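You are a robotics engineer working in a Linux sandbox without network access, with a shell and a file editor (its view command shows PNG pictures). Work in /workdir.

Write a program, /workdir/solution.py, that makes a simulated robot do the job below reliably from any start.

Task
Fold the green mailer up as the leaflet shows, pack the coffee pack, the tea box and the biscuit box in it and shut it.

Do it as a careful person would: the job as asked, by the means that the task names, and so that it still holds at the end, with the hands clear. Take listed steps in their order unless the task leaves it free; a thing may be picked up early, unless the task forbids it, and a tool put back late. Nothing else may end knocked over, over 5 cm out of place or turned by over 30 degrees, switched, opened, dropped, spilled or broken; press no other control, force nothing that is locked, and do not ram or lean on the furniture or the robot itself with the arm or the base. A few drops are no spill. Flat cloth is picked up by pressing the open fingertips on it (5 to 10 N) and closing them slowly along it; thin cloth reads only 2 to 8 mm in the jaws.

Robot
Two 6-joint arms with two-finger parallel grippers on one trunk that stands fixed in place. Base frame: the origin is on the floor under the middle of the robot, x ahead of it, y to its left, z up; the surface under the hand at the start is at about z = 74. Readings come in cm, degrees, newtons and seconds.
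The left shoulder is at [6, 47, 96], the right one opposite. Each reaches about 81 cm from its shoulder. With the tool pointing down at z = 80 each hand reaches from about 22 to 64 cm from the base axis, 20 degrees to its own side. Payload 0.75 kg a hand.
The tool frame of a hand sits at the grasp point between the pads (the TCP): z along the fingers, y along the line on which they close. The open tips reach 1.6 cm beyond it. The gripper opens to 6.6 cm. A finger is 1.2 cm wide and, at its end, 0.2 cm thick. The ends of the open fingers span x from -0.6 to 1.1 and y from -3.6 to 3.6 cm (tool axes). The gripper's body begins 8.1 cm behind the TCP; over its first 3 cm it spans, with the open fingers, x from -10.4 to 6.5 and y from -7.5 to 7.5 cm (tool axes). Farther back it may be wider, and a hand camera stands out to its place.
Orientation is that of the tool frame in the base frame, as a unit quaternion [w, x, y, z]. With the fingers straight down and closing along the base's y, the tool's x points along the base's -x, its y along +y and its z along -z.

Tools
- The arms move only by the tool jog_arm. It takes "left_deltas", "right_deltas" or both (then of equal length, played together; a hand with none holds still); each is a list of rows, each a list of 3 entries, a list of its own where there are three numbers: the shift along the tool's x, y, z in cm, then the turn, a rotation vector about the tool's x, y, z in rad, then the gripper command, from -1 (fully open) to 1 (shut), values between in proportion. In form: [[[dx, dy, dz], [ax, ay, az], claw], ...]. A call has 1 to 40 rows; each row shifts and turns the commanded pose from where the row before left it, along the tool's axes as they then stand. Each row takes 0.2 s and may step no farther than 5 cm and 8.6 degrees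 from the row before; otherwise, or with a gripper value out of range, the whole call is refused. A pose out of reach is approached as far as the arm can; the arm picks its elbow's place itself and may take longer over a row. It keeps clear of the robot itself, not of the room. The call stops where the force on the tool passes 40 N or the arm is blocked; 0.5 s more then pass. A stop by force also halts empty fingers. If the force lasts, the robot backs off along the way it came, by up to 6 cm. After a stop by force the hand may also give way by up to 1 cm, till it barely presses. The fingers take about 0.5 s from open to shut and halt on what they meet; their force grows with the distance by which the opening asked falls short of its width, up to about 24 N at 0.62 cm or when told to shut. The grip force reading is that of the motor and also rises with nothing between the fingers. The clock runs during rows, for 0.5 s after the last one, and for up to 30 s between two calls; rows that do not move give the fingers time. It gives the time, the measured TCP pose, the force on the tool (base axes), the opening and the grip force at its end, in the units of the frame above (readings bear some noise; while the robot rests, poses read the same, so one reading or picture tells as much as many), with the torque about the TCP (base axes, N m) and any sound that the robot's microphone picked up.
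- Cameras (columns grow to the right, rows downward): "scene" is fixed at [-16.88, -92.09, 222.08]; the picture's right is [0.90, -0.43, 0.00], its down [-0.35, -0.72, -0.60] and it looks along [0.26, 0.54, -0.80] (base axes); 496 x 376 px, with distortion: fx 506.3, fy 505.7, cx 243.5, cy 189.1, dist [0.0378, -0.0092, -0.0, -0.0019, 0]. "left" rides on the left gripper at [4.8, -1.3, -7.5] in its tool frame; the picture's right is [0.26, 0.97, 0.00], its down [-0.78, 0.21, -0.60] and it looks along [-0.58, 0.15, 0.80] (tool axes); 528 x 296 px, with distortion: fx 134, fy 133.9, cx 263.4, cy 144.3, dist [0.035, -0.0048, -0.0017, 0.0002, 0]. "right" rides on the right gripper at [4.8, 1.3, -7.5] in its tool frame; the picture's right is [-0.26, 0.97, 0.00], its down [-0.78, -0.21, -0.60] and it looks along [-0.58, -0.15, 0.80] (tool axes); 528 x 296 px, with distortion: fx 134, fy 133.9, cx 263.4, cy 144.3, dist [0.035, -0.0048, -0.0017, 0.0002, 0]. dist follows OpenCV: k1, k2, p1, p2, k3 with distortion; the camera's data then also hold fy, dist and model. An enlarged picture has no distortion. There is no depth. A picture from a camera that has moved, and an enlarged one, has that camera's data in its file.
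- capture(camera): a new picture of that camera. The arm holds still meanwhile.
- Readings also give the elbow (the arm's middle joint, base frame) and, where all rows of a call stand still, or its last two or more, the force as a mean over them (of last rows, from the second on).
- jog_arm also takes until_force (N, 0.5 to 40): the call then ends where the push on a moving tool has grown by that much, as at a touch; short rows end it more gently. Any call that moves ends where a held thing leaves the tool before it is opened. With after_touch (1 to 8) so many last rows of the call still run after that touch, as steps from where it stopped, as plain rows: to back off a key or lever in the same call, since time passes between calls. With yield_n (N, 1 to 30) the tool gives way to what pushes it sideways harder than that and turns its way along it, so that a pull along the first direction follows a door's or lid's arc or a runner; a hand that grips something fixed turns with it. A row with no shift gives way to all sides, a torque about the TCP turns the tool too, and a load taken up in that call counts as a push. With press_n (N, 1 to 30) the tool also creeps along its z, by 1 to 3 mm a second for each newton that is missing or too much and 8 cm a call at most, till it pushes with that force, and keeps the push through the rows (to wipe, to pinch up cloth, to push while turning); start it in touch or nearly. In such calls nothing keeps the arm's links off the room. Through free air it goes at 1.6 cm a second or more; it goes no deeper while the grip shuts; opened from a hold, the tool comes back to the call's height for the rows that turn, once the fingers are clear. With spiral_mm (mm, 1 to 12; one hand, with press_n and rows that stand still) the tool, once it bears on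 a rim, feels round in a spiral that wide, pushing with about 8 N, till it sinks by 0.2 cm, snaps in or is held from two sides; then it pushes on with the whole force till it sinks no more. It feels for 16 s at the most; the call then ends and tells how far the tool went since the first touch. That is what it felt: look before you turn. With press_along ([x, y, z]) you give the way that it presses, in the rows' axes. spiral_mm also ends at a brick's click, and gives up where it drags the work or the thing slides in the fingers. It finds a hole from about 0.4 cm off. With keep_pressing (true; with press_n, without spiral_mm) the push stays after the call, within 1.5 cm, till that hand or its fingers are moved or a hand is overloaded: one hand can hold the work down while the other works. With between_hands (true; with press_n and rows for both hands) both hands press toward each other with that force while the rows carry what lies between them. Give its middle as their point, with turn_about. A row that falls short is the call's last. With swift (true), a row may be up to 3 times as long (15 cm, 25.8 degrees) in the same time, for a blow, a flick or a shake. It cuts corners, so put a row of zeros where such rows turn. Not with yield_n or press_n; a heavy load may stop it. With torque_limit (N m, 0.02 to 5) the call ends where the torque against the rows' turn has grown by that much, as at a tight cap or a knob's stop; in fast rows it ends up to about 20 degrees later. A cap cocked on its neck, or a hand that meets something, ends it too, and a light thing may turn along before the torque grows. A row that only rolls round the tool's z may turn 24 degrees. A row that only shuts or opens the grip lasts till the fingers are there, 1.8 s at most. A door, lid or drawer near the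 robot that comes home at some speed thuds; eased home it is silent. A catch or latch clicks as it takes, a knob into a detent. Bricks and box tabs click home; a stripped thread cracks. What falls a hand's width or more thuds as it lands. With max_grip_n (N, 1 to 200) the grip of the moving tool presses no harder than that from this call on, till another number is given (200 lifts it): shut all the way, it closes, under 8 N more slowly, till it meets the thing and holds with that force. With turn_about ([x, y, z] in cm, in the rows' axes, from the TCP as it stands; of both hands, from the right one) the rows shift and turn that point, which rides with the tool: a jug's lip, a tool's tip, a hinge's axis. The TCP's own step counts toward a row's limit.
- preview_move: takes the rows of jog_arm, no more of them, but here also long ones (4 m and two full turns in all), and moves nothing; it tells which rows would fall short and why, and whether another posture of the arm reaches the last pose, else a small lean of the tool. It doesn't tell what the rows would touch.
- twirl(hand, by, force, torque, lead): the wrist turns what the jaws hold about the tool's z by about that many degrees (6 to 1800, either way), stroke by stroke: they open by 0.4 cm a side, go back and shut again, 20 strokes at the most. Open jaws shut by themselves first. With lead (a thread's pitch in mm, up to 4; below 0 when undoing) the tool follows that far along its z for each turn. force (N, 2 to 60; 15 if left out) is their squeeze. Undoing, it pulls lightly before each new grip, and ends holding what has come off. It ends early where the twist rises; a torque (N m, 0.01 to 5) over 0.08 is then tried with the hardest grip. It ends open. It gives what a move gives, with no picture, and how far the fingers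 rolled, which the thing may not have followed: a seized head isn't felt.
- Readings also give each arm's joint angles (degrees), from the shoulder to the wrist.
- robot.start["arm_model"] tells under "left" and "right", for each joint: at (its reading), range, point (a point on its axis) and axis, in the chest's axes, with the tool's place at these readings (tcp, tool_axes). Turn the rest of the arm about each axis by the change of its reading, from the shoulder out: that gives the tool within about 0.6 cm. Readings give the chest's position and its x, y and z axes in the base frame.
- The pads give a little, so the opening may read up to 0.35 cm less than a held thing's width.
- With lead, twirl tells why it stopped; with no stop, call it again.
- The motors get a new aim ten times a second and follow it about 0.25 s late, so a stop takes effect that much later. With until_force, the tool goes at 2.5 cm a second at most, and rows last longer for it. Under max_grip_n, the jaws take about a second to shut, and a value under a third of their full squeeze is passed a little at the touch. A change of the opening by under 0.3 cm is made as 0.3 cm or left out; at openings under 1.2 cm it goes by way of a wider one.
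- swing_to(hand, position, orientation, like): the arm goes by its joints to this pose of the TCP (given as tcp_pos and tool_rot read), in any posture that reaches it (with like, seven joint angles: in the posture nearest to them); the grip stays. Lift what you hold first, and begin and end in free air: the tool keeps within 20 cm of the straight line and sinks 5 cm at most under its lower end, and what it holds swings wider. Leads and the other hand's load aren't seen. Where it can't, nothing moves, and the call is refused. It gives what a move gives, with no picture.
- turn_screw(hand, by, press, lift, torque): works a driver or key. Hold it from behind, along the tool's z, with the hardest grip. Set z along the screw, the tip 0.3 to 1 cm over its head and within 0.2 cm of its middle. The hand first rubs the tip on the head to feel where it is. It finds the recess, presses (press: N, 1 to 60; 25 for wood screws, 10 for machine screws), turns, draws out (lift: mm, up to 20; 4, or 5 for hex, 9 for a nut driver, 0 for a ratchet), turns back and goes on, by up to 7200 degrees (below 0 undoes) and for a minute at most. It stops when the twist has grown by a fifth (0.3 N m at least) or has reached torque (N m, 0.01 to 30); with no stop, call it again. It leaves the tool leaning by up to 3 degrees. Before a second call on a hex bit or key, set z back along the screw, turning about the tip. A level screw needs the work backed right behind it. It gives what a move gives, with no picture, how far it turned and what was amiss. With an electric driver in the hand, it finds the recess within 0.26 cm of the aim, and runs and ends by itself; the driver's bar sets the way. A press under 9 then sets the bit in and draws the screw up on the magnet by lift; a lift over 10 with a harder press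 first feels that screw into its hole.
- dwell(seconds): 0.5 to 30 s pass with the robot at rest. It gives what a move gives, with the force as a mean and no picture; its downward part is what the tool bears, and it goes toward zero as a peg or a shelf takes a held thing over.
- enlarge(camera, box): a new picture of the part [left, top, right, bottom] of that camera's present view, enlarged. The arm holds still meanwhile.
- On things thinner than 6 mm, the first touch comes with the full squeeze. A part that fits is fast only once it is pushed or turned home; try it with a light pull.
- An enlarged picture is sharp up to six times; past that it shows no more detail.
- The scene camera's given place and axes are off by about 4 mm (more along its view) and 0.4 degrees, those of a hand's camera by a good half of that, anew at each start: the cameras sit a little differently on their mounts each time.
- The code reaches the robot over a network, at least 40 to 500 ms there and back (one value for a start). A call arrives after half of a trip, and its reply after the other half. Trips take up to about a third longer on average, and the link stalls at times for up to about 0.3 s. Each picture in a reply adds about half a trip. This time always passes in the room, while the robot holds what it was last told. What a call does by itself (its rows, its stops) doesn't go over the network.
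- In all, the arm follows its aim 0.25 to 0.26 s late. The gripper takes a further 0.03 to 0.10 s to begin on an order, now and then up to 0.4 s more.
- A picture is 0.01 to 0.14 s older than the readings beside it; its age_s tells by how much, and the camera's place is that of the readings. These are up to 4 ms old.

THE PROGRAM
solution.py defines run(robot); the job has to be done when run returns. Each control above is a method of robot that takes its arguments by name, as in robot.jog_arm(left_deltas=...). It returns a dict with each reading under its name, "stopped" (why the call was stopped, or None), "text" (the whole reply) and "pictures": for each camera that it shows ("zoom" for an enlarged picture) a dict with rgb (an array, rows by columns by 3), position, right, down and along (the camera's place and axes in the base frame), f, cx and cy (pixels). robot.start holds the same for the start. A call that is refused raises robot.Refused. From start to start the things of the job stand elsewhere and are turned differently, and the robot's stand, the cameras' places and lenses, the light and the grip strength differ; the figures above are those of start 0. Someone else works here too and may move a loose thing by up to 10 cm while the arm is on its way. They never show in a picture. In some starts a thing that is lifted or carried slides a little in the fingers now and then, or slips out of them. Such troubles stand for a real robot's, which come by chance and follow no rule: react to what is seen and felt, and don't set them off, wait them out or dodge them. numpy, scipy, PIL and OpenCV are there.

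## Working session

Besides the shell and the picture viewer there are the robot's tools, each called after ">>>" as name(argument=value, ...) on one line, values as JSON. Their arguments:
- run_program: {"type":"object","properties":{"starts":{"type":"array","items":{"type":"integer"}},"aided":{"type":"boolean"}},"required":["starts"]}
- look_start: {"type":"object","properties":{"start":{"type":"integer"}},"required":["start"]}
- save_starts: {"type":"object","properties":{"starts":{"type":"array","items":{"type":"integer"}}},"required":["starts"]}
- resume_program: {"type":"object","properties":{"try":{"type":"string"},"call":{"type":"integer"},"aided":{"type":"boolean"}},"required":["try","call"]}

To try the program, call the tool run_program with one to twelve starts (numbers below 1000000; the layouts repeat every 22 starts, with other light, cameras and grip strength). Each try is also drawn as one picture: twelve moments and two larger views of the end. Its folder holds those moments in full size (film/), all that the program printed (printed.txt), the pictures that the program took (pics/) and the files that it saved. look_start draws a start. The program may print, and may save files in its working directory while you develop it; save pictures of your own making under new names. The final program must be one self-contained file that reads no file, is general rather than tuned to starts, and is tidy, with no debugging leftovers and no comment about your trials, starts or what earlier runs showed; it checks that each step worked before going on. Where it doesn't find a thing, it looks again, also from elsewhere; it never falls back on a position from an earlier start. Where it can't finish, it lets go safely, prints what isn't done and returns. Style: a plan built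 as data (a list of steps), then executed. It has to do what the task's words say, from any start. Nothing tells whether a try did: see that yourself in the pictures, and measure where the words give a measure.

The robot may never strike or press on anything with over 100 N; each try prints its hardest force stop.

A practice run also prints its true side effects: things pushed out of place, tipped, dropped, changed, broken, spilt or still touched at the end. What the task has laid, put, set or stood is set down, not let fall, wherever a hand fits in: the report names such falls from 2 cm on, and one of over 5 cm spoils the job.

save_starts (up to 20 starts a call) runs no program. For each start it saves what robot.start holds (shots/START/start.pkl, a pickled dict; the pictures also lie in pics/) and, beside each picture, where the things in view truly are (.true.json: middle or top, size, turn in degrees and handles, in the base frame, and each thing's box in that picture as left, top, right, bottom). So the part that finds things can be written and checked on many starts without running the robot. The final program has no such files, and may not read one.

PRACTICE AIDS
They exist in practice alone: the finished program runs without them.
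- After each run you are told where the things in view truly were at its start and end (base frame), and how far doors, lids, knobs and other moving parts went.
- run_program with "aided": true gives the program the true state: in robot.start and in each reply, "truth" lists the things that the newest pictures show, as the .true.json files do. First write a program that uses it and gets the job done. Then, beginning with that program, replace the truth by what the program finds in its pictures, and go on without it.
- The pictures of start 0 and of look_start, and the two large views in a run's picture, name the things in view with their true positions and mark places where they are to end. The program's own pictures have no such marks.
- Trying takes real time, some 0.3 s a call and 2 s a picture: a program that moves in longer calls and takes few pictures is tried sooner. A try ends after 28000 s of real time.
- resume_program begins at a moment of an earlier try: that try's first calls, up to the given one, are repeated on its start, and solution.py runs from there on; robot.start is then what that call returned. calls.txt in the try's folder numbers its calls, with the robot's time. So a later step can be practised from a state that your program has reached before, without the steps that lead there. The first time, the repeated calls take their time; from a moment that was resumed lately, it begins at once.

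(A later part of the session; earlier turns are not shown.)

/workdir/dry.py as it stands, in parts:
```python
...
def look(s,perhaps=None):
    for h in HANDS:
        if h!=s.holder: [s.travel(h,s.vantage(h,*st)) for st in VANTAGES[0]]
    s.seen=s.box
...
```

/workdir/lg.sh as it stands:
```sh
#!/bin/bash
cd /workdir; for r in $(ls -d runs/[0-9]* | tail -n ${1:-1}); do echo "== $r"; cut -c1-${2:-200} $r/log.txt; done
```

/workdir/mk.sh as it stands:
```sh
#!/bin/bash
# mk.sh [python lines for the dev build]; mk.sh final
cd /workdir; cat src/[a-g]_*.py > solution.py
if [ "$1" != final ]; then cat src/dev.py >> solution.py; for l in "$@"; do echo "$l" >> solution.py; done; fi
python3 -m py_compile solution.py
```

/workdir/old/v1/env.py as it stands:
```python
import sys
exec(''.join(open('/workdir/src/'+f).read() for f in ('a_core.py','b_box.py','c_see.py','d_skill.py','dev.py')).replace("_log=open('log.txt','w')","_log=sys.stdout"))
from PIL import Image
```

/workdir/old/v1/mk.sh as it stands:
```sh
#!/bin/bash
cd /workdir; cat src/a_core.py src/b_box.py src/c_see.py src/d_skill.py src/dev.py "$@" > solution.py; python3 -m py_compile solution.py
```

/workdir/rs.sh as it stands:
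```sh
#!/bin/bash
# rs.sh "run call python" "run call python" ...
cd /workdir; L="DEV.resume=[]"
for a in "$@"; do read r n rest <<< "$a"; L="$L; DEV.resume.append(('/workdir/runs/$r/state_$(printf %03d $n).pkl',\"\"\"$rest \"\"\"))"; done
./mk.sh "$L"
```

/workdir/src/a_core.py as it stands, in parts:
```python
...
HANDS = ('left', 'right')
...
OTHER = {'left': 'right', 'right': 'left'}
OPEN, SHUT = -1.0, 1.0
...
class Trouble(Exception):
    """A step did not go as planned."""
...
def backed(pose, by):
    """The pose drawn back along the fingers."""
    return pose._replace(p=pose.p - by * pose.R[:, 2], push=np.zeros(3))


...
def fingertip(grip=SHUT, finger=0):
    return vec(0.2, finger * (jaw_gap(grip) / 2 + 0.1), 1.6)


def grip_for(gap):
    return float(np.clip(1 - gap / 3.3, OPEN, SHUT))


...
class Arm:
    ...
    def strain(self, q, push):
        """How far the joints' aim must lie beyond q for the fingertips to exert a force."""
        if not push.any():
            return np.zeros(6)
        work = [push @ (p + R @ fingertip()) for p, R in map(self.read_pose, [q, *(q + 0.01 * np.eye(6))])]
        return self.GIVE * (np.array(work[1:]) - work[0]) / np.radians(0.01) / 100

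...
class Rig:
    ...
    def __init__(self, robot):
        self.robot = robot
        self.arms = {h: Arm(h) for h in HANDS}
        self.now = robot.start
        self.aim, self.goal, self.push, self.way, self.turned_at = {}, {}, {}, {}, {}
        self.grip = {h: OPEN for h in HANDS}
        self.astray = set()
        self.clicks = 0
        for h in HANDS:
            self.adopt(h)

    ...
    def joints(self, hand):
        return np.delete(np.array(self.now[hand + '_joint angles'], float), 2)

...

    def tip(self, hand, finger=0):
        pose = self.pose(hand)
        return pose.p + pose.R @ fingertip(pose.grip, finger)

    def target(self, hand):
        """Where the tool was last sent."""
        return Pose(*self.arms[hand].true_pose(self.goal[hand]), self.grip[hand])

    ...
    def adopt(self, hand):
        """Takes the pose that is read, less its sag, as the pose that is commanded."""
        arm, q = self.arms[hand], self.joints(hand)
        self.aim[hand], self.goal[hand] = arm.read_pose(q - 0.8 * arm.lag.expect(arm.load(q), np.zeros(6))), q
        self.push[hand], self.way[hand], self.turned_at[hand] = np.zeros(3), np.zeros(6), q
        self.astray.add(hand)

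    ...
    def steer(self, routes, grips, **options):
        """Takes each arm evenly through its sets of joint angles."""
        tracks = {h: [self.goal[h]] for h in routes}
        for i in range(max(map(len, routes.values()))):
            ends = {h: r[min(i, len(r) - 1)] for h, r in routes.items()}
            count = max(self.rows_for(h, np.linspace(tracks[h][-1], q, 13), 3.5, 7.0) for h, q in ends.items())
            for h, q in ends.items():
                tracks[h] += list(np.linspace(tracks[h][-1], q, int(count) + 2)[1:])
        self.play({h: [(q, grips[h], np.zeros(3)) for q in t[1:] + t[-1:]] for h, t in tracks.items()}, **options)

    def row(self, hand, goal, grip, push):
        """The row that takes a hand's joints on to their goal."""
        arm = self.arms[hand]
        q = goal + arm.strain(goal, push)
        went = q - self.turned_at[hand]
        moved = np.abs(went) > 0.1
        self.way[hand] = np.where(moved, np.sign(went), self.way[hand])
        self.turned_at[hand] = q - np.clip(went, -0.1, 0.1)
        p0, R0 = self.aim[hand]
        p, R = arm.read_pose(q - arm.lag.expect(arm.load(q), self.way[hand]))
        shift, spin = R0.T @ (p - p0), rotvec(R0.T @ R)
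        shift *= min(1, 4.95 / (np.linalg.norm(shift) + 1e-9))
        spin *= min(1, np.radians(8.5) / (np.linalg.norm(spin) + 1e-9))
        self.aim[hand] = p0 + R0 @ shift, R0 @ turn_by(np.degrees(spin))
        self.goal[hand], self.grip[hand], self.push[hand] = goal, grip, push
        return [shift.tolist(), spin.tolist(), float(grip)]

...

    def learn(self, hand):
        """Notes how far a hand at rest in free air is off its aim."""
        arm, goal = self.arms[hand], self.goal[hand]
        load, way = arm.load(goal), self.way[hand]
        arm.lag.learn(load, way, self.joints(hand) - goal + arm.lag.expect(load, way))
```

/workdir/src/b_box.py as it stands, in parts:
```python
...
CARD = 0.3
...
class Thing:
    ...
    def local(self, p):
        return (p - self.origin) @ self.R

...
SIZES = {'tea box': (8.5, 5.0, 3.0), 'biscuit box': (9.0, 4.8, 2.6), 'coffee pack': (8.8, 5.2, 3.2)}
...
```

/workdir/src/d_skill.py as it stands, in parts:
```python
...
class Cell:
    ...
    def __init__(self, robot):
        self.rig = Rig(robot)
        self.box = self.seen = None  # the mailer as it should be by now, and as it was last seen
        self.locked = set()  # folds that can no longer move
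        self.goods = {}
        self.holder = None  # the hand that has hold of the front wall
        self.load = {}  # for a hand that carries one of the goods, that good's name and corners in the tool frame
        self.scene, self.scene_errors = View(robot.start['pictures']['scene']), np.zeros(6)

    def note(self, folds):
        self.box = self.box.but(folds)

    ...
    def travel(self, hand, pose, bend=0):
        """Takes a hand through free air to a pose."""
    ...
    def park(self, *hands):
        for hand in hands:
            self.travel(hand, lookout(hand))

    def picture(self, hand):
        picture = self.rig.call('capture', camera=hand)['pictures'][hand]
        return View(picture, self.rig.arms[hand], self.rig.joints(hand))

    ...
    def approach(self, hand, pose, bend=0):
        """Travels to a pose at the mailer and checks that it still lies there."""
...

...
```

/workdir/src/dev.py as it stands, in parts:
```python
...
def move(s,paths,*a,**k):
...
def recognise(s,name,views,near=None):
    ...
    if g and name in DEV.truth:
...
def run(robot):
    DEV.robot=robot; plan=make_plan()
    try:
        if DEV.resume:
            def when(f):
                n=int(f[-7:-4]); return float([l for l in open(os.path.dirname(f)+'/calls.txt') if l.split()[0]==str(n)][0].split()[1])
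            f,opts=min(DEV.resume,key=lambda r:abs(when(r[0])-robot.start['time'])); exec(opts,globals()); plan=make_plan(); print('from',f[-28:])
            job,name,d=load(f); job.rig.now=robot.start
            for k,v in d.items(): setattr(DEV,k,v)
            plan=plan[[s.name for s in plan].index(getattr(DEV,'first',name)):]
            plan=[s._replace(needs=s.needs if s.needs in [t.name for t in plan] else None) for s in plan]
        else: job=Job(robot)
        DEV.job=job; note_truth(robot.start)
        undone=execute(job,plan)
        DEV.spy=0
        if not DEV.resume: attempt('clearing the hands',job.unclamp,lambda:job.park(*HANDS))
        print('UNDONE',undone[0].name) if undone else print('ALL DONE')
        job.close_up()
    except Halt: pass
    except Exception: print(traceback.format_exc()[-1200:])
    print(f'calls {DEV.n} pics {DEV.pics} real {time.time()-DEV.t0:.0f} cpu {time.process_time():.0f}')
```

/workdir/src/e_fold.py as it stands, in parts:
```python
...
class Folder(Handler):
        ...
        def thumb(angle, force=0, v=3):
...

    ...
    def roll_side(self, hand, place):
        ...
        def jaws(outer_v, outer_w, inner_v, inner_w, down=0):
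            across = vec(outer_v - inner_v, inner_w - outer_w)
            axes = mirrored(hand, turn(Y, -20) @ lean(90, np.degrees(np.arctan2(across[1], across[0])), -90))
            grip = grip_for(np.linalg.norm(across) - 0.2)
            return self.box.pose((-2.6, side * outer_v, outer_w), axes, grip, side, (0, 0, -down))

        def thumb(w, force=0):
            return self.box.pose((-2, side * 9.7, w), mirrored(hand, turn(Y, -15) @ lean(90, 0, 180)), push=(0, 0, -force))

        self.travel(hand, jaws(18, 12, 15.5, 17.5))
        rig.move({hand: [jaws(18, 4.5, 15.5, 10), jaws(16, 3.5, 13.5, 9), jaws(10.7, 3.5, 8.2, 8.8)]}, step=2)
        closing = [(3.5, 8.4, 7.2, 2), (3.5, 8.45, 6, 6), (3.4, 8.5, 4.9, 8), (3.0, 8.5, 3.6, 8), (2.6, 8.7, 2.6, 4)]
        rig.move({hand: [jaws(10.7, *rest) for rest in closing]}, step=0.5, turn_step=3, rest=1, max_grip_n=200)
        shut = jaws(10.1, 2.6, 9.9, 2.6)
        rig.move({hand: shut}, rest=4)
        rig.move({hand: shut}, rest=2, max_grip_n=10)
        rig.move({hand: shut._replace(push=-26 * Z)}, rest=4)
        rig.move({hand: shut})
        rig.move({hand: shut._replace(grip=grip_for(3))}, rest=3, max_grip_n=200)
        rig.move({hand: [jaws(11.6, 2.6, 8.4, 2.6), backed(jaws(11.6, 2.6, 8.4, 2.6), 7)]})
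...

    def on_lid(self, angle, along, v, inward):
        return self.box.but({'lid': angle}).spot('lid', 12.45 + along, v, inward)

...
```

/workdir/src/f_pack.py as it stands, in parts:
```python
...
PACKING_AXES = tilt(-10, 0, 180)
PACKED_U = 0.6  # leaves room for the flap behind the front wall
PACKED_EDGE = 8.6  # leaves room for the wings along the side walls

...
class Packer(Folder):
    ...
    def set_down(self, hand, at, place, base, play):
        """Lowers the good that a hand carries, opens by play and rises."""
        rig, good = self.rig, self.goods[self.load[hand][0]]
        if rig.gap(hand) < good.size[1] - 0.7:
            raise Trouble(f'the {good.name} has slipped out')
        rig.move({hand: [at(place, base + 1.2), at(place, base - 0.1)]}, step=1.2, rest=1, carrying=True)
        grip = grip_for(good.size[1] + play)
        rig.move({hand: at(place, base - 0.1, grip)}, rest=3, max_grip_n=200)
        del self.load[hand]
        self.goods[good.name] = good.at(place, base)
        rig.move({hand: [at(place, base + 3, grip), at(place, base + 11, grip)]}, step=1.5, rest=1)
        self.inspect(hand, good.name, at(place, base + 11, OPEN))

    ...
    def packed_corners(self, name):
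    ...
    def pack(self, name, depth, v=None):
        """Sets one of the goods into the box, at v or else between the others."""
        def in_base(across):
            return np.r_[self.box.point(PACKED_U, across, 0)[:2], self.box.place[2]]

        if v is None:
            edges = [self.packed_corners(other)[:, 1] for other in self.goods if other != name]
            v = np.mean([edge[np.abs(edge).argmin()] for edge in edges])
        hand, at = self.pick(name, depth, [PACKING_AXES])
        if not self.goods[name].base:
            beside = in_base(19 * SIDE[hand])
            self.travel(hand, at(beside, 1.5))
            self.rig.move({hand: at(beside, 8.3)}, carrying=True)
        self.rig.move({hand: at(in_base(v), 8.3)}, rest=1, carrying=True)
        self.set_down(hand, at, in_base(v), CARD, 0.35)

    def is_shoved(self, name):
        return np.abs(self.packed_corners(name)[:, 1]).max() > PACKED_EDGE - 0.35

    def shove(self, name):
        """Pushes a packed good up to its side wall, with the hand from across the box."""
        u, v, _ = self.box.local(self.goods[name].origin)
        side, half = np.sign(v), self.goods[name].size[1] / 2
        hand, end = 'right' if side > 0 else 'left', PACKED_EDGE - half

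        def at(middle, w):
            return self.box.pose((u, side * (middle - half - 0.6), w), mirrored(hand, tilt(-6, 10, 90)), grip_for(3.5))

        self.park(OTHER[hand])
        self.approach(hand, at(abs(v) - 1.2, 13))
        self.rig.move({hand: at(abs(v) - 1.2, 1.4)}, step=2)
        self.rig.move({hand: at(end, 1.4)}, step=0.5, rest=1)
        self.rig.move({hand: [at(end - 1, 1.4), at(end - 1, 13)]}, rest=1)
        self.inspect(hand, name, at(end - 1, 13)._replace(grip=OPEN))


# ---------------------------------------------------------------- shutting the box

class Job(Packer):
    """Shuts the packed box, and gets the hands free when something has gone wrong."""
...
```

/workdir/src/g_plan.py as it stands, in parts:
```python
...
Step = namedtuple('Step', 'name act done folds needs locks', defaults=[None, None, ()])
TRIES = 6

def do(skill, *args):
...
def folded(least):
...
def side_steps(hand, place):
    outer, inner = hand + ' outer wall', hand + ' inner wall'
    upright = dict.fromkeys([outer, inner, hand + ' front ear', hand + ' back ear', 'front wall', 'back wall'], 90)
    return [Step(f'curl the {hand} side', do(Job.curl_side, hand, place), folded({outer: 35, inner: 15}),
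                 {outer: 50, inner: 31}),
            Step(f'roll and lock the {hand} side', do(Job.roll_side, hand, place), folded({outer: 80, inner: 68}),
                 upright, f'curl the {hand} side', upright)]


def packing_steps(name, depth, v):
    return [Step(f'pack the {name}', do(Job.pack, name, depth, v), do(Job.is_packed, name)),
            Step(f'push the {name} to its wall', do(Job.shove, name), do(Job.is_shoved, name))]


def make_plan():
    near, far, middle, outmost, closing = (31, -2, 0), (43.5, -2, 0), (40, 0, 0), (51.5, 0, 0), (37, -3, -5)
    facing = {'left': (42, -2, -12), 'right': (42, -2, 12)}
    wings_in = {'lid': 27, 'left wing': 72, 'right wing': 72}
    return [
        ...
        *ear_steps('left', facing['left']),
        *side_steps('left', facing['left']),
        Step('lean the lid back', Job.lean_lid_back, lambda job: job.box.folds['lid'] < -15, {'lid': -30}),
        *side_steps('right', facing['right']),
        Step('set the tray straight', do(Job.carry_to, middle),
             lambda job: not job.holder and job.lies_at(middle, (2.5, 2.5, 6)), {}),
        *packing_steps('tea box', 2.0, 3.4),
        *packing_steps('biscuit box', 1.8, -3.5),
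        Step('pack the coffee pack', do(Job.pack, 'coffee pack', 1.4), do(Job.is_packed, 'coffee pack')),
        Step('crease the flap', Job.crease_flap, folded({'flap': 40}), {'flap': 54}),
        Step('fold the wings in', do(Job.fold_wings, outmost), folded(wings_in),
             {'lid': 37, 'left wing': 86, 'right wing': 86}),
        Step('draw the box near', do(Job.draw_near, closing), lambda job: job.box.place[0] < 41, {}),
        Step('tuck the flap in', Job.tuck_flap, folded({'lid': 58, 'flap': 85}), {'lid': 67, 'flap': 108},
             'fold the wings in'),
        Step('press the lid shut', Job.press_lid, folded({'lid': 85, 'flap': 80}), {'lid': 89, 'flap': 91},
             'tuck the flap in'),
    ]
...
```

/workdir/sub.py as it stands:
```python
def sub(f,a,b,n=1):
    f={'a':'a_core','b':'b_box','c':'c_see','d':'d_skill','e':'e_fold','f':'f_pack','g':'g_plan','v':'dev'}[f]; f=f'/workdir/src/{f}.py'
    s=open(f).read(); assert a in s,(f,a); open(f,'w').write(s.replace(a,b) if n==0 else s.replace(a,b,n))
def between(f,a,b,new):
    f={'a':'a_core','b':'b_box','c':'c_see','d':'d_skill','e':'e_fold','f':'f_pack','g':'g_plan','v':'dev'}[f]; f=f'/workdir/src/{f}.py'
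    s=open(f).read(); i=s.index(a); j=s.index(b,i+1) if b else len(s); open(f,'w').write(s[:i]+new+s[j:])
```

```bash
cd /workdir && ./lg.sh 1 140 | grep -v "|  M" | sed 's/ r \[.*g0.19//'
```

```text
== runs/075_start1
from uns/064_start1/state_334.pkl
[334] roll and lock the left side  t=825
    #335 jog l [12.  19.7 12.7] d[-0.  -0.3  0. ] F[-11.   2.   2.] g0.0 | LFE=92 LOW=50 LWT=31 LIW=35 RBE=87 BW=78 RFE=90 FW=90 RW=26 LBE=9
    #337 jog l [11.9  9.2 12.4] d[-0.1 -0.1 -0.3] F[-8.  3.  1.] g0.0 | BW=82 M [-0.   0.   0.1] 
    #339 jog l [ 7.1  9.6 14. ] d[0.2 0.3 0. ] F[13. -1. -2.] g0.0 | BW=90 FW=92 LID=4 LW=2 M [-0.1  0.2  1.1] 5
    #341 jog l [10.7  9.4 13.3] d[0.1 0.1 0. ] F[-11.   3.   1.] g0.0 | FW=89 LID=1 M [-0.1  0.2  1.1] 
    #351 jog l [-3.2  9.5  6. ] d[ 0.3  0.1 -0. ] F[-6.  3.  4.] g5.8 | LOW=88 M [-0.1  0.2  1.1] 
    #353 jog l [-3.3  9.5  5.4] d[-0.  -0.1  0.1] F[ 6.  0. -3.] g4.12 | LOW=90 LWT=51 LIW=45 M [-0.1  0.1  1.1] 
    #355 jog l [-3.2  9.4  4.8] d[-0.2 -0.2  0.2] F[ 5. -3.  0.] g3.19 | LWT=72 LIW=56 M [-0.1  0.1  0.1] 
   STOP 357 stopped in row 6 (left hand): the held thing left the tool; the commanded pose i
    #357 jog l [-2.7  9.6  5. ] d[0.2 0.1 0.8] F[1. 1. 1.] g2.54 | LFE=89 LOW=87 LWT=85 LIW=50 M [ 0.1 -0.2 -0.9] 
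    #359 jog l [-3.2  9.4  4.1] d[-0.3 -0.2 -0. ] F[ 1. -2.  9.] g2.57 | LWT=94 LI
   STOP 361 stopped in row 6 (left hand): the held thing left the tool; the commanded pose i
    #361 jog l [-3.2  9.4  2.8] d[-0.4 -0.1 -0.5] F[-0.  1. -0.] g2.17 | LIW=67 M [ 0.1 -0.1 -0.9] 
    #367 jog l [-2.6  9.9  3. ] d[-0.  -0.1  0.4] F[ 4. -7. -4.] g0.84 | LOW=90 LWT=74 LIW=106 M [ 0.3 -0.3 -1.9] 
   TEXT 371 [heard: click, click]
    #371 jog l [-2.8  9.9  2.6] d[-0.2 -0.1  0. ] F[ 9. -9. 22.] g0.9 | LWT=81 LIW=100 M [ 0.3 -0.2 -0.9] 
    #387 jog l [-2.3 10.   6.4] d[-0.3  0.3 -0.3] F[-0. -1. 18.] g0.0 | LWT=90 LIW=89 M [ 0.3 -0.1 -0.9] 
   look #399 [ 42.1  -2.9 -13.2]  err [-0.1  -0.01 -0.14] [0.99, 0.98, 0.92]  FW=95/89 BW=90 LOW=90 LIW=82/90 RFE=95/90
[399] lean the lid back  t=891
   look #408 [ 42.2  -2.9 -13.3]  err [ 0.05 -0.06 -0.23] [0.98, 0.98, 0.95]  LID=-32/-30 RFE=95/90
[408] curl the right side  t=923
   look #424 [41.7 -1.8 11.3]  err [ 0.14 -0.05  0.35] [0.99, 0.99, 0.98] 
   look #438 [41.5 -1.2 11.2]  err [0.09 0.   0.28] [0.98, 0.98, 0.99]  ROW=51 RIW=32/29
[438] roll and lock the right side  t=986
    #439 jog r [ -3.6 -16.8  14.6] d[-0. -0. -0.] F[ 7. -1. -4.] g5.8 | ROW=51 RWT=57 LID=-28 M [-0.1 -0.  -0.3] 
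    #445 jog r [-3.4 -9.7  5.9] d[ 0.1 -0.2 -0. ] F[-7. -3.  4.] g5.83 | ROW=83 RWT=63 M [-0.1 -0.  -0.3] 
    #447 jog r [-3.2 -9.5  5.3] d[0.  0.  0.1] F[ 6.  1. -3.] g4.15 | ROW=90 RWT=82 RIW=3 M [-0.1 -0.  -0.3] 
    #449 jog r [-3.  -9.5  5. ] d[0.  0.  0.4] F[3. 1. 3.] g3.22 | RWT=100 RIW=9 M [-0.1 -0.  -0.3] 
    #451 jog r [-2.8 -9.4  4.7] d[0.  0.2 0.5] F[-4. -3.  5.] g2.48 | RIW=35 M [-0.1 -0.  -0.3] 
   STOP 453 stopped in row 4 (right hand): the held thing left the tool; the commanded pose 
    #453 jog r [-2.6 -9.6  4.5] d[ 0.1 -0.3  1.1] F[-1. -1. -0.] g1.8 | RIW=60 M [ 0.  -0.   0.7] 
    #455 jog l [-6.1  3.5  3.6] d[-0.1  0.1 -0.1] F[-3.  8. 11.] g0.19 r [-3.  -9.5  3. ] d[-0.3  0.1 -0.3] F[-5. -2.  5.] g2.14 | RIW=63 M 
    #459 jog r [-2.7 -9.7  2.7] d[-0.1  0.3  0.1] F[ 5.  7. -3.] g1.92 | RWT=89 RIW=75 M [ 0.2 -0.   0.7] 
    #465 jog r [-2.7 -9.8  2.8] d[-0.1  0.2  0.2] F[-5. -4. -8.] g1.86 | RWT=85 RIW=81 M [ 0.2 -0.1  0.7] 
    #467 jog r [-2.5 -9.6  3. ] d[0.1 0.4 0.4] F[-2.  1. -4.] g2.98 | RIW=72 M [ 0.2 -0.1  0.7] 
    #471 jog r [-5.2 -9.9  9.2] d[-0.2  0.1  0. ] F[ 6.  4. -2.] g2.94 | ROW=52 RWT=59 RIW=45 M [ 0.1 -0.2 -0.3] 
    #479 jog r [-2.3 -9.8  6.6] d[-0.3 -0.1 -0.1] F[-1.  1. 16.] g0.0 | RWT=63 RIW=56 M [ 0.2 -0.2 -0.3] 
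    #481 jog r [-2.3 -9.8  6.6] d[-0.3 -0.1 -0.1] F[ 1.  1. 25.] g0.0 | RWT=58 RIW=61 M [ 0.2 -0.2 -0.3] 
    #483 jog r [-1.7 -9.4  7.2] d[0.3 0.3 0.5] F[-2. -1. -3.] g0.0 | RWT=62 RIW=51 M [ 0.2 -0.2 -0.3] 
    #485 jog r [-1.9 -9.5 12.2] d[0.1 0.2 0.2] F[-1. -1. -5.] g0.0 | RWT=59 RIW=45 M [ 0.2 -0.2 -0.3] 
   look #491 [41.7 -1.5 11.3]  err [ 0.05 -0.05  0.38] [0.99, 0.98, 0.99]  RIW=50/52
[491] roll and lock the right side  t=1040
    #498 jog r [-3.2 -9.8  6. ] d[ 0.3 -0.3  0. ] F[-6. -3.  3.] g5.8 | ROW=81 M [-0.1  0.1 -0.4] 
    #500 jog r [-3.2 -9.8  5.1] d[-0.  -0.2 -0.1] F[ 7. -0. -3.] g4.12 | ROW=83 RWT=62 M [-0.1  0.1 -0.4] 
    #502 jog r [-3.1 -9.6  4.6] d[-0.1 -0.  -0. ] F[ 6.  3. -1.] g3.16 | ROW=86 RWT=76 RIW=57 M [-0.1  0.1 -0.4] 
   STOP 504 stopped in row 6 (right hand): the held thing left the tool; the commanded pose 
    #504 jog r [-3.  -9.5  4.3] d[-0.1  0.1  0.2] F[-1.  1.  1.] g2.51 | ROW=88 RWT=89 M [-0.1  0.1  0.6] 
    #506 jog l [-6.2  3.7  3.6] d[ 0.1 -0.1 -0.1] F[ 3. -8. 12.] g0.19 r [-3.1 -9.4  3.9] d[-0.2  0.2 -0.2] F[-2.  5. 10.] g2.57 | RIW=64 M 
   STOP 508 stopped in row 7 (right hand): the held thing left the tool; the commanded pose 
    #508 jog r [-2.9 -9.5  3.8] d[-0.1 -0.1  0.4] F[ 3.  1. -0.] g1.8 | RWT=96 RIW=66 M [0.  0.2 0.6] 
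    #510 jog l [-6.2  3.7  3.6] d[ 0.  -0.  -0.1] F[ 3. -9.  9.] g0.19 r [-3.2 -9.5  2.9] d[-0.5  0.1 -0.4] F[-4.  1.  5.] g2.14 | RIW=68 M 
    #514 jog r [-2.9 -9.6  3. ] d[-0.3  0.4  0.4] F[-1.  3.  2.] g1.18 | ROW=90 RWT=69 RIW=107 M [0.  0.3 0.6] 
    #516 jog r [-2.9 -9.7  3. ] d[-0.3  0.3  0.4] F[ 2.  3. -0.] g0.96 | RIW=109 M [0.  0.3 0.6] 
   look #546 [41.8 -1.2 12. ]  err [ 0.11 -0.06  0.04] [0.99, 0.99, 0.99]  ROW=86/90 RIW=94/89
calls 546 pics 98 real 418 cpu 28
```

```bash
cd /workdir && python3 - <<'E'
from sub import *
sub('e','(-2.6, side * outer_v','(-2.4, side * outer_v')
between('e','        closing = ','    def on_lid','''        closing = [(3.5, 8.4, 7.2, 2), (3.5, 8.45, 6, 6), (3.4, 8.4, 4.9, 6), (2.8, 8.1, 3.4, 4), (1.9, 7.8, 1.7)]
        rig.move({hand: [jaws(10.7, *rest) for rest in closing]}, step=0.5, turn_step=3, rest=1, max_grip_n=200)
        shut, clicks = jaws(10.1, 2, 9.9, 2), rig.clicks
        for _ in range(3):
            rig.move({hand: [jaws(10.7, 2, 8.7, 2), shut]}, step=0.3, rest=4)
            rig.move({hand: shut}, rest=2, max_grip_n=10)
            rig.move({hand: shut._replace(push=-26 * Z)}, rest=4)
            rig.move({hand: shut})
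            rig.move({hand: shut._replace(grip=grip_for(2))}, rest=3, max_grip_n=200)
            if rig.clicks > clicks:
                break
        rig.move({hand: [jaws(11.6, 2, 8.4, 2), backed(jaws(11.6, 2, 8.4, 2), 7.5)]})
        if rig.clicks > clicks or hand in self.tabs_in:
            self.note({hand + panel: 90 for panel in (' outer wall', ' inner wall')})
            self.travel(hand, thumb(11))
            rig.move({hand: thumb(8)}, rest=1)
            for force in (10, 25):
                rig.move({hand: thumb(6.7, force)}, step=0.5, rest=3)
            rig.move({hand: [thumb(6.7), thumb(12)]})
            self.tabs_in.add(hand)
        else:
            raise Trouble('the tabs did not click home')

''')
sub('d',"        self.goods = {}\n","        self.tabs_in = set()  # the sides whose tabs have been heard to click home\n        self.goods = {}\n")
sub('g',"do(Job.roll_side, hand, place), folded({outer: 80, inner: 68}),\n                 upright,","do(Job.roll_side, hand, place),\n                 lambda job: hand in job.tabs_in and folded({outer: 80, inner: 68})(job), upright,")
sub('v',"job.rig.now=robot.start\n","job.rig.now=robot.start; job.__dict__.setdefault('tabs_in',{h for h in HANDS if h+' inner wall' in job.locked})\n")
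E
./rs.sh "064_start1 334 TRIES=2;DEV.stop='set the tray';DEV.fine=2;DEV.watch=['roll'];DEV.split=1"
```

```text
(no output)
```

>>> resume_program(try="064_start1", call=334, aided=true)

```text
start 1: the program ran to its end; ended at 1059 s after 173 calls; force stops 0; side effects: welcome front is still touched; picture: runs/076_start1/film.png
truly, at the start (base frame, cm): green mailer middle [34.7, -2.2, 74.1], turned -111.0 degrees; coffee pack middle [42.4, 42.9, 75.6], turned -16.0 degrees; green mailer inside top [35.1, -2.3, 74.3], turned -111.0 degrees; tea box middle [48.9, 25.9, 75.5], turned -111.0 degrees; biscuit box middle [29.5, -35.9, 75.3], turned 163.0 degrees; green mailer left front ear middle [30.7, 13.0, 74.1], turned to -0.0 degrees (shut 90.0, open 0.0); green mailer left outer wall middle [39.6, 10.4, 74.1], turned to 0.0 degrees (shut 90.0, open 0.0); green mailer left wall top middle [40.8, 13.7, 74.1], turned to 0.0 degrees (shut 90.0, open 0.0); green mailer right outer wall middle [29.8, -14.8, 74.1], turned to 0.0 degrees (shut 90.0, open 0.0); green mailer left inner wall middle [42.1, 16.9, 74.1], turned to 0.0 degrees (shut 90.0, open 0.0); green mailer right back ear middle [38.6, -17.4, 74.1], turned to 0.0 degrees (shut 90.0, open 0.0); green mailer right wall top middle [28.5, -18.0, 74.1], turned to 0.0 degrees (shut 90.0, open 0.0); green mailer right inner wall middle [27.3, -21.2, 74.1], turned to 0.0 degrees (shut 90.0, open 0.0); green mailer back wall middle [43.4, -5.5, 74.1], turned to -0.0 degrees (shut 90.0, open 0.0); green mailer right front ear middle [21.5, -10.7, 74.1], turned to -0.0 degrees (shut 90.0, open 0.0); green mailer front wall middle [26.0, 1.2, 74.1], turned to 0.0 degrees (shut 90.0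, open 0.0)
truly, at the end (base frame, cm): green mailer middle [41.6, -1.2, 74.2], turned -79.0 degrees; coffee pack middle [42.4, 42.9, 75.6], turned -16.0 degrees; green mailer inside top [42.0, -1.1, 74.3], turned -79.0 degrees; tea box middle [30.1, 39.3, 75.5], turned -91.0 degrees; biscuit box middle [29.9, -39.1, 75.3], turned 89.0 degrees; green mailer front wall middle [35.6, -2.4, 77.3], turned to 89.9 degrees (shut 90.0, open 0.0); green mailer left inner wall middle [39.8, 8.2, 77.3], turned to 88.7 degrees (shut 90.0, open 0.0); green mailer left wall top middle [39.7, 8.6, 80.5], turned to 90.6 degrees (shut 90.0, open 0.0); green mailer left outer wall middle [39.7, 9.0, 77.3], turned to 89.6 degrees (shut 90.0, open 0.0); green mailer left back ear middle [43.1, 9.3, 77.2], turned to 89.5 degrees (shut 90.0, open 0.0); green mailer back wall middle [47.7, -0.1, 77.3], turned to 89.3 degrees (shut 90.0, open 0.0); green mailer right wall top middle [43.5, -11.1, 80.4], turned to 93.6 degrees (shut 90.0, open 0.0); green mailer right outer wall middle [43.5, -11.4, 77.3], turned to 89.6 degrees (shut 90.0, open 0.0); green mailer lid middle [50.6, 0.5, 85.7], turned to -28.2 degrees (shut 90.0, open 0.0); green mailer left lid wing middle [48.4, 11.8, 85.8], turned to 1.1 degrees (shut 90.0, open 0.0); green mailer right lid wing middle [51.9, -10.8, 86.3], turned to 25.3 degrees (shut 90.0, open 0.0)
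truly, parts that move: green mailer left front ear turns from 90 (shut) to 0 (open) degrees: -0 at the start, -0 to 91.9 on the way, 89.5 at the end; green mailer left outer wall turns from 90 (shut) to 0 (open) degrees: 0 at the start, 0 to 90.4 on the way, 89.6 at the end; green mailer left wall top turns from 90 (shut) to 0 (open) degrees: 0 at the start, 0 to 98.2 on the way, 90.6 at the end; green mailer right outer wall turns from 90 (shut) to 0 (open) degrees: 0 at the start, 0 to 90.4 on the way, 89.6 at the end; green mailer left inner wall turns from 90 (shut) to 0 (open) degrees: 0 at the start, 0 to 110.3 on the way, 88.7 at the end; green mailer right back ear turns from 90 (shut) to 0 (open) degrees: 0 at the start, 0 to 89.6 on the way, 87.4 at the end; green mailer right wall top turns from 90 (shut) to 0 (open) degrees: 0 at the start, 0 to 100 on the way, 93.6 at the end; green mailer right inner wall turns from 90 (shut) to 0 (open) degrees: 0 at the start, 0 to 109.4 on the way, 85.8 at the end
```

```bash
cd /workdir && ./lg.sh 1 170 | grep -v "|  M" | sed 's/ r \[[^]]*\] d\[[^]]*\] F\[[^]]*\] g0.19//; s/ l \[[^]]*\] d\[[^]]*\] F\[[^]]*\] g0.19//; s/ M \[.*//' | cut -c1-120
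```

```text
== runs/076_start1
from uns/064_start1/state_334.pkl
[334] roll and lock the left side  t=825
    #335 jog l [12.  19.7 12.7] d[-0.  -0.3  0. ] F[-11.   2.   2.] g0.0 | LFE=92 LOW=50 LWT=31 LIW=35 RBE=87 BW=78 RFE=
    #337 jog l [11.9  9.2 12.4] d[-0.1 -0.1 -0.3] F[-8.  3.  1.] g0.0 | BW=82
    #339 jog l [ 7.1  9.6 14. ] d[0.3 0.3 0. ] F[13. -1. -2.] g0.0 | BW=90 FW=92 LID=4 LW=2
    #341 jog l [10.7  9.4 13.2] d[ 0.   0.1 -0.1] F[-11.   3.   1.] g0.0 | FW=89 LID=1
    #351 jog l [-3.   9.5  5.9] d[ 0.3  0.  -0.1] F[-6.  4.  4.] g5.8 | LOW=88
    #353 jog l [-3.   9.5  5.4] d[ 0.  -0.   0.1] F[ 6. -0. -2.] g4.12 | LOW=90 LWT=51 LIW=45
    #355 jog l [-3.   9.5  4.8] d[-0.2 -0.1  0.1] F[ 5. -3.  0.] g3.19 | LWT=73 LIW=57
   STOP 357 stopped in row 5 (left hand): the held thing left the tool; the commanded pose i
    #357 jog l [-2.6  9.4  4.6] d[ 0.1 -0.1  0.4] F[-1.  1.  2.] g2.57 | LFE=90 LWT=91 LIW=50
    #359 jog l [-3.   9.4  4. ] d[-0.3 -0.2 -0.1] F[ 1. -2.  5.] g2.6 | LIW=58
    #361 jog l [-2.8  9.3  2.7] d[-0.3 -0.1 -0.4] F[-5.  5.  4.] g2.33 | LWT=98 LIW=62
    #365 jog l [-2.4  9.5  2.2] d[-0.  -0.2  0.2] F[ 7. -9. -4.] g1.92 | LWT=82 LIW=85
    #367 jog l [-2.4  9.9  2.3] d[-0.  -0.1  0.3] F[ 5. -5. -1.] g0.84 | LWT=70 LIW=110
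   TEXT 371 [heard: click, click]
    #371 jog l [-2.6 10.   1.9] d[-0.2  0.  -0.1] F[ 6. -6. 27.] g0.9 | LWT=81 LIW=99
    #387 jog l [-2.5  9.7  6.4] d[-0.5  0.  -0.3] F[-1. -2. 18.] g0.0 | LWT=90 LIW=90
    #389 jog l [-2.5  9.7  6.4] d[-0.5  0.  -0.3] F[-1. -1. 29.] g0.0 | LWT=92 LIW=88
   look #399 [ 41.7  -2.8 -12.6]  err [-0.05 -0.02  0.44] [0.99, 0.97, 0.92]  FW=96/90 BW=90 LOW=90 LIW=79/90! RFE=95/90
[399] lean the lid back  t=892
   look #408 [ 41.9  -2.8 -12.8]  err [ 0.08 -0.07  0.3 ] [0.99, 0.98, 0.95]  LID=-32/-30 RFE=95/90
[408] curl the right side  t=924
   look #424 [41.7 -1.6 10.8]  err [ 0.09 -0.05 -0.18] [0.99, 0.99, 0.98] 
   look #438 [41.3 -1.  10.6]  err [ 0.11  0.05 -0.29] [0.99, 0.98, 0.99]  RFE=98/90 RBE=93/87 ROW=50 RIW=34/29
[438] roll and lock the right side  t=987
    #439 jog r [ -3.3 -16.8  14.7] d[ 0.  -0.   0.1] F[ 7. -0. -3.] g5.8 | ROW=50 RWT=57 LID=-28
    #445 jog r [-3.1 -9.6  6.1] d[ 0.2 -0.2  0.1] F[-6. -5.  4.] g5.83 | ROW=83 RWT=63
    #447 jog r [-3.1 -9.6  5.3] d[-0.  -0.1  0.1] F[ 5.  1. -3.] g4.15 | ROW=89 RWT=82 RIW=3
    #449 jog r [-2.8 -9.5  5.1] d[0.1 0.1 0.4] F[4. 1. 2.] g3.22 | RWT=100 RIW=9
    #451 jog r [-2.5 -9.3  4.8] d[0.2 0.2 0.7] F[-5. -2.  3.] g2.57 | RIW=30
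   STOP 453 stopped in row 9 (right hand): the held thing left the tool; the commanded pose 
    #453 jog r [-2.5 -9.2  3.2] d[-0.   0.2  0.1] F[-3. -1.  1.] g2.51 | RIW=54
    #457 jog r [-2.2 -9.4  2.2] d[ 0.2 -0.1  0.4] F[-8. -8.  5.] g2.64 | RIW=60
   STOP 459 stopped in row 6 (right hand): the held thing left the tool; the commanded pose 
    #459 jog r [-2.1 -9.8  2.5] d[ 0.3 -0.1  0.4] F[-3. -2. -0.] g1.86 | RWT=79 RIW=89
    #463 jog r [ -2.  -10.2   2.4] d[ 0.4 -0.2  0.4] F[5. 2. 1.] g0.84 | RWT=71 RIW=109
    #467 jog r [ -2.  -10.2   2.3] d[ 0.4 -0.2  0.3] F[12.  7. 22.] g0.84 | RWT=79 RIW=102
    #471 jog r [-1.9 -9.7  2.6] d[0.5 0.3 0.6] F[-2. -2. -3.] g2.05 | RIW=100
   TEXT 473 [heard: click, click]
    #475 jog r [ -2.2 -10.2   1.9] d[ 0.2 -0.2 -0.1] F[10.  6. -5.] g0.84 | RWT=81
    #495 jog r [-2.2 -9.7  6.6] d[-0.2  0.  -0.1] F[-0.  1. 14.] g0.0 | RIW=98
    #497 jog r [-2.2 -9.8  6.4] d[-0.2 -0.1 -0.3] F[ 5.  5. 26.] g0.0 | RWT=95 RIW=86
   look #507 [41.6 -1.3 11. ]  err [ 0.05 -0.12  0.1 ] [0.99, 0.98, 0.99]  ROW=89 RIW=88/90
calls 507 pics 78 real 377 cpu 23
```

```bash
cd /workdir && python3 - <<'E'
from sub import *
sub('a',"self.aim, self.goal, self.push, self.way, self.turned_at = {}, {}, {}, {}, {}","self.aim, self.goal, self.push, self.way, self.turned_at, self.bias = {}, {}, {}, {}, {}, {}")
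sub('a',"        self.push[hand], self.way[hand], self.turned_at[hand] = np.zeros(3), np.zeros(6), q\n","        self.push[hand], self.way[hand], self.turned_at[hand], self.bias[hand] = np.zeros(3), np.zeros(6), q, 0\n")
sub('a',"        q = goal + arm.strain(goal, push)\n","        q = goal + self.bias[hand] + arm.strain(goal, push)\n")
sub('a',"        tracks = {h: [self.goal[h]] for h in routes}\n","        tracks = {h: [self.goal[h]] for h in routes}\n        self.bias.update(dict.fromkeys(routes, 0))\n")
sub('a','''    def learn(self, hand):
        """Notes how far''','''    def trim(self, hand, **options):
        """Brings a hand in free air closer to its goal, by a bias that lasts until it is steered elsewhere."""
        for _ in range(3):
            if np.linalg.norm(self.tip(hand) - self.tip(hand, self.target(hand))) > 0.13:
                self.bias[hand] = np.clip(self.bias[hand] + 0.8 * (self.goal[hand] - self.joints(hand)), -1.5, 1.5)
                self.move({hand: self.target(hand)}, rest=1, **options)

    def learn(self, hand):
        """Notes how far''')
between('a','    def tip(self','    def target','''    def tip(self, hand, pose=None):
        pose = pose or self.pose(hand)
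        return pose.p + pose.R @ fingertip()

''')
sub('f','PACKED_EDGE = 8.6  # leaves room for the wings along the side walls','PACKED_EDGE = 8.5  # leaves room for the wings along the side walls')
sub('f',"        rig.move({hand: [at(place, base + 1.2), at(place, base - 0.1)]}, step=1.2, rest=1, carrying=True)\n","""        rig.move({hand: at(place, base + 1.3)}, step=1.2, rest=1, carrying=True)
        rig.trim(hand, carrying=True)
        rig.move({hand: at(place, base - 0.1)}, step=0.7, rest=1, carrying=True)
""")
between('f','    def is_shoved','    def shove','''    def outer_edge(self, name):
        return np.abs(self.packed_corners(name)[:, 1]).max()

''')
sub('f','''

# ---------------------------------------------------------------- shutting''','''
    def check_packed(self, hand):
        """Looks where all the goods lie in the box."""
        self.park(OTHER[hand])
        self.travel(hand, self.box.pose((PACKED_U, 0, 13), PACKING_AXES, OPEN))
        views = [self.picture(hand)]
        for name, good in self.goods.items():
            self.goods[name] = self.recognise(name, views, good.place) or good

    def draw_in(self, name):
        """Draws a packed good away from its side wall, with a fingertip on its top."""
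        u, v, _ = self.box.local(self.goods[name].origin)
        hand, end = 'left' if v > 0 else 'right', v - np.sign(v) * (self.outer_edge(name) - PACKED_EDGE + 0.3)

        def at(v, over=0, down=0):
            return self.box.pose((u, v, CARD + self.goods[name].size[2] + over), PACKING_AXES, push=(0, 0, -down))

        self.park(OTHER[hand])
        self.approach(hand, at(v, 9))
        self.rig.move({hand: [at(v, 1), at(v), at(v, down=5)]}, step=1.5, rest=1)
        self.rig.move({hand: at(end, down=5)}, step=0.3, rest=1)
        self.rig.move({hand: [at(end), at(end, 9)]}, step=1.5)
        self.look()
        self.check_packed(hand)


# ---------------------------------------------------------------- shutting''')
sub('f',"        self.set_down(hand, at, in_base(v), CARD, 0.35)\n","        self.set_down(hand, at, in_base(v), CARD, 0.35)\n        if all(good.base for good in self.goods.values()):\n            self.check_packed(hand)\n")
sub('g',"do(Job.shove, name), do(Job.is_shoved, name))]","do(Job.shove, name),\n                 lambda job: job.outer_edge(name) > PACKED_EDGE - 0.35)]\n\n\ndef room_step(name):\n    return Step(f'leave room for a wing beside the {name}', do(Job.draw_in, name),\n                lambda job: job.outer_edge(name) < PACKED_EDGE + 0.4)")
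sub('g',"'coffee pack', 1.4), do(Job.is_packed, 'coffee pack')),\n","'coffee pack', 1.1), do(Job.is_packed, 'coffee pack')),\n        *map(room_step, SIZES),\n")
sub('g',"TRIES = 6","TRIES = 8")
sub('v',"job.rig.now=robot.start;","job.rig.now=robot.start; job.rig.__dict__.setdefault('bias',dict.fromkeys(HANDS,0));")
E
grep -n "\.tip(" src/*.py | cut -c1-140; nproc; ./mk.sh "DEV.watch=['tuck','press'];DEV.split=1"; timeout 560 python3 dry.py 5 2>&1 | tail -50 | cut -c1-170
```

```text
src/a_core.py:384:            if np.linalg.norm(self.tip(hand) - self.tip(hand, self.target(hand))) > 0.13:
src/dev.py:25:                if np.linalg.norm(d)>(0 if DEV.verbose else 1.0) and not getattr(DEV,'spy',0): print(f'   off #{DEV.n}',h[0],'
src/dev.py:30:        print(f'    #{n}',name[:3],*[f"{h[0]} {B.local(s.tip(h)).round(1)} d{((s.pose(h).p-s.target(h).p)@B.R).round(1)} F{(ve
2
start 5
set the tea box aside            12 clamp 0.0 jump 6.0 q5 42.8 lim 26.0 room 3.1 other 59.7
set the biscuit box aside        12 clamp 0.0 jump 7.8 q5 22.5 lim 26.0 room 3.2 other 66.3
set the coffee pack aside        11 clamp 0.0 jump 6.5 q5 27.5 lim 26.0 room 3.3 other 61.2
lay the blank straight           9 clamp 0.0 jump 9.3 q5 33.6 lim 21.2 room 3.1 other 6.6
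lift the right wing              16 clamp 0.0 jump 9.3 q5 48.8 lim 4.7 room 3.0 other 4.2
bend the front wall              14 clamp 0.0 jump 9.3 q5 32.3 lim 16.5 room 0.6 other 13.3
raise the back wall              26 clamp 0.0 jump 11.3 q5 19.6 lim 9.9 room 1.7 other 10.4
push the blank outward           9 clamp 0.0 jump 10.0 q5 28.4 lim 30.8 room 0.9 other 27.2
   route #119 left 3 1.9 1.4 2.8 [32. 18. 85. 17. 68. 27.]
raise the front wall             12 clamp 0.0 jump 10.0 q5 41.5 lim 9.8 room 3.0 other 2.8
fold the right back ear in       14 clamp 0.0 jump 9.0 q5 23.1 lim 9.8 room 1.9 other 11.8
fold the right front ear in      6 clamp 0.0 jump 7.8 q5 35.8 lim 30.1 room 3.3 other 5.5
fold the left back ear in        17 clamp 0.0 jump 8.2 q5 17.0 lim 7.3 room 1.9 other 11.8
fold the left front ear in       6 clamp 0.0 jump 8.0 q5 38.1 lim 25.5 room 3.3 other 5.5
curl the left side               11 clamp 0.0 jump 10.8 q5 21.1 lim 28.5 room 3.0 other 4.3
roll and lock the left side: the tabs did not click home
roll and lock the left side      26 clamp 0.0 jump 11.0 q5 18.5 lim 15.3 room 3.0 other 4.3
roll and lock the left side: the tabs did not click home
roll and lock the left side      26 clamp 0.0 jump 11.0 q5 18.5 lim 15.3 room 3.0 other 4.3
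roll and lock the left side: the tabs did not click home
roll and lock the left side      26 clamp 0.0 jump 11.0 q5 18.5 lim 15.3 room 3.0 other 4.3
roll and lock the left side: the tabs did not click home
roll and lock the left side      26 clamp 0.0 jump 11.0 q5 18.5 lim 15.3 room 3.0 other 4.3
roll and lock the left side: the tabs did not click home
roll and lock the left side      26 clamp 0.0 jump 11.0 q5 18.5 lim 15.3 room 3.0 other 4.3
roll and lock the left side: the tabs did not click home
roll and lock the left side      26 clamp 0.0 jump 11.0 q5 18.5 lim 15.3 room 3.0 other 4.3
roll and lock the left side: the tabs did not click home
roll and lock the left side      26 clamp 0.0 jump 11.0 q5 18.5 lim 15.3 room 3.0 other 4.3
roll and lock the left side: the tabs did not click home
roll and lock the left side      26 clamp 0.0 jump 11.0 q5 18.5 lim 15.3 room 3.0 other 4.3
['roll and lock the left side'] 385
```

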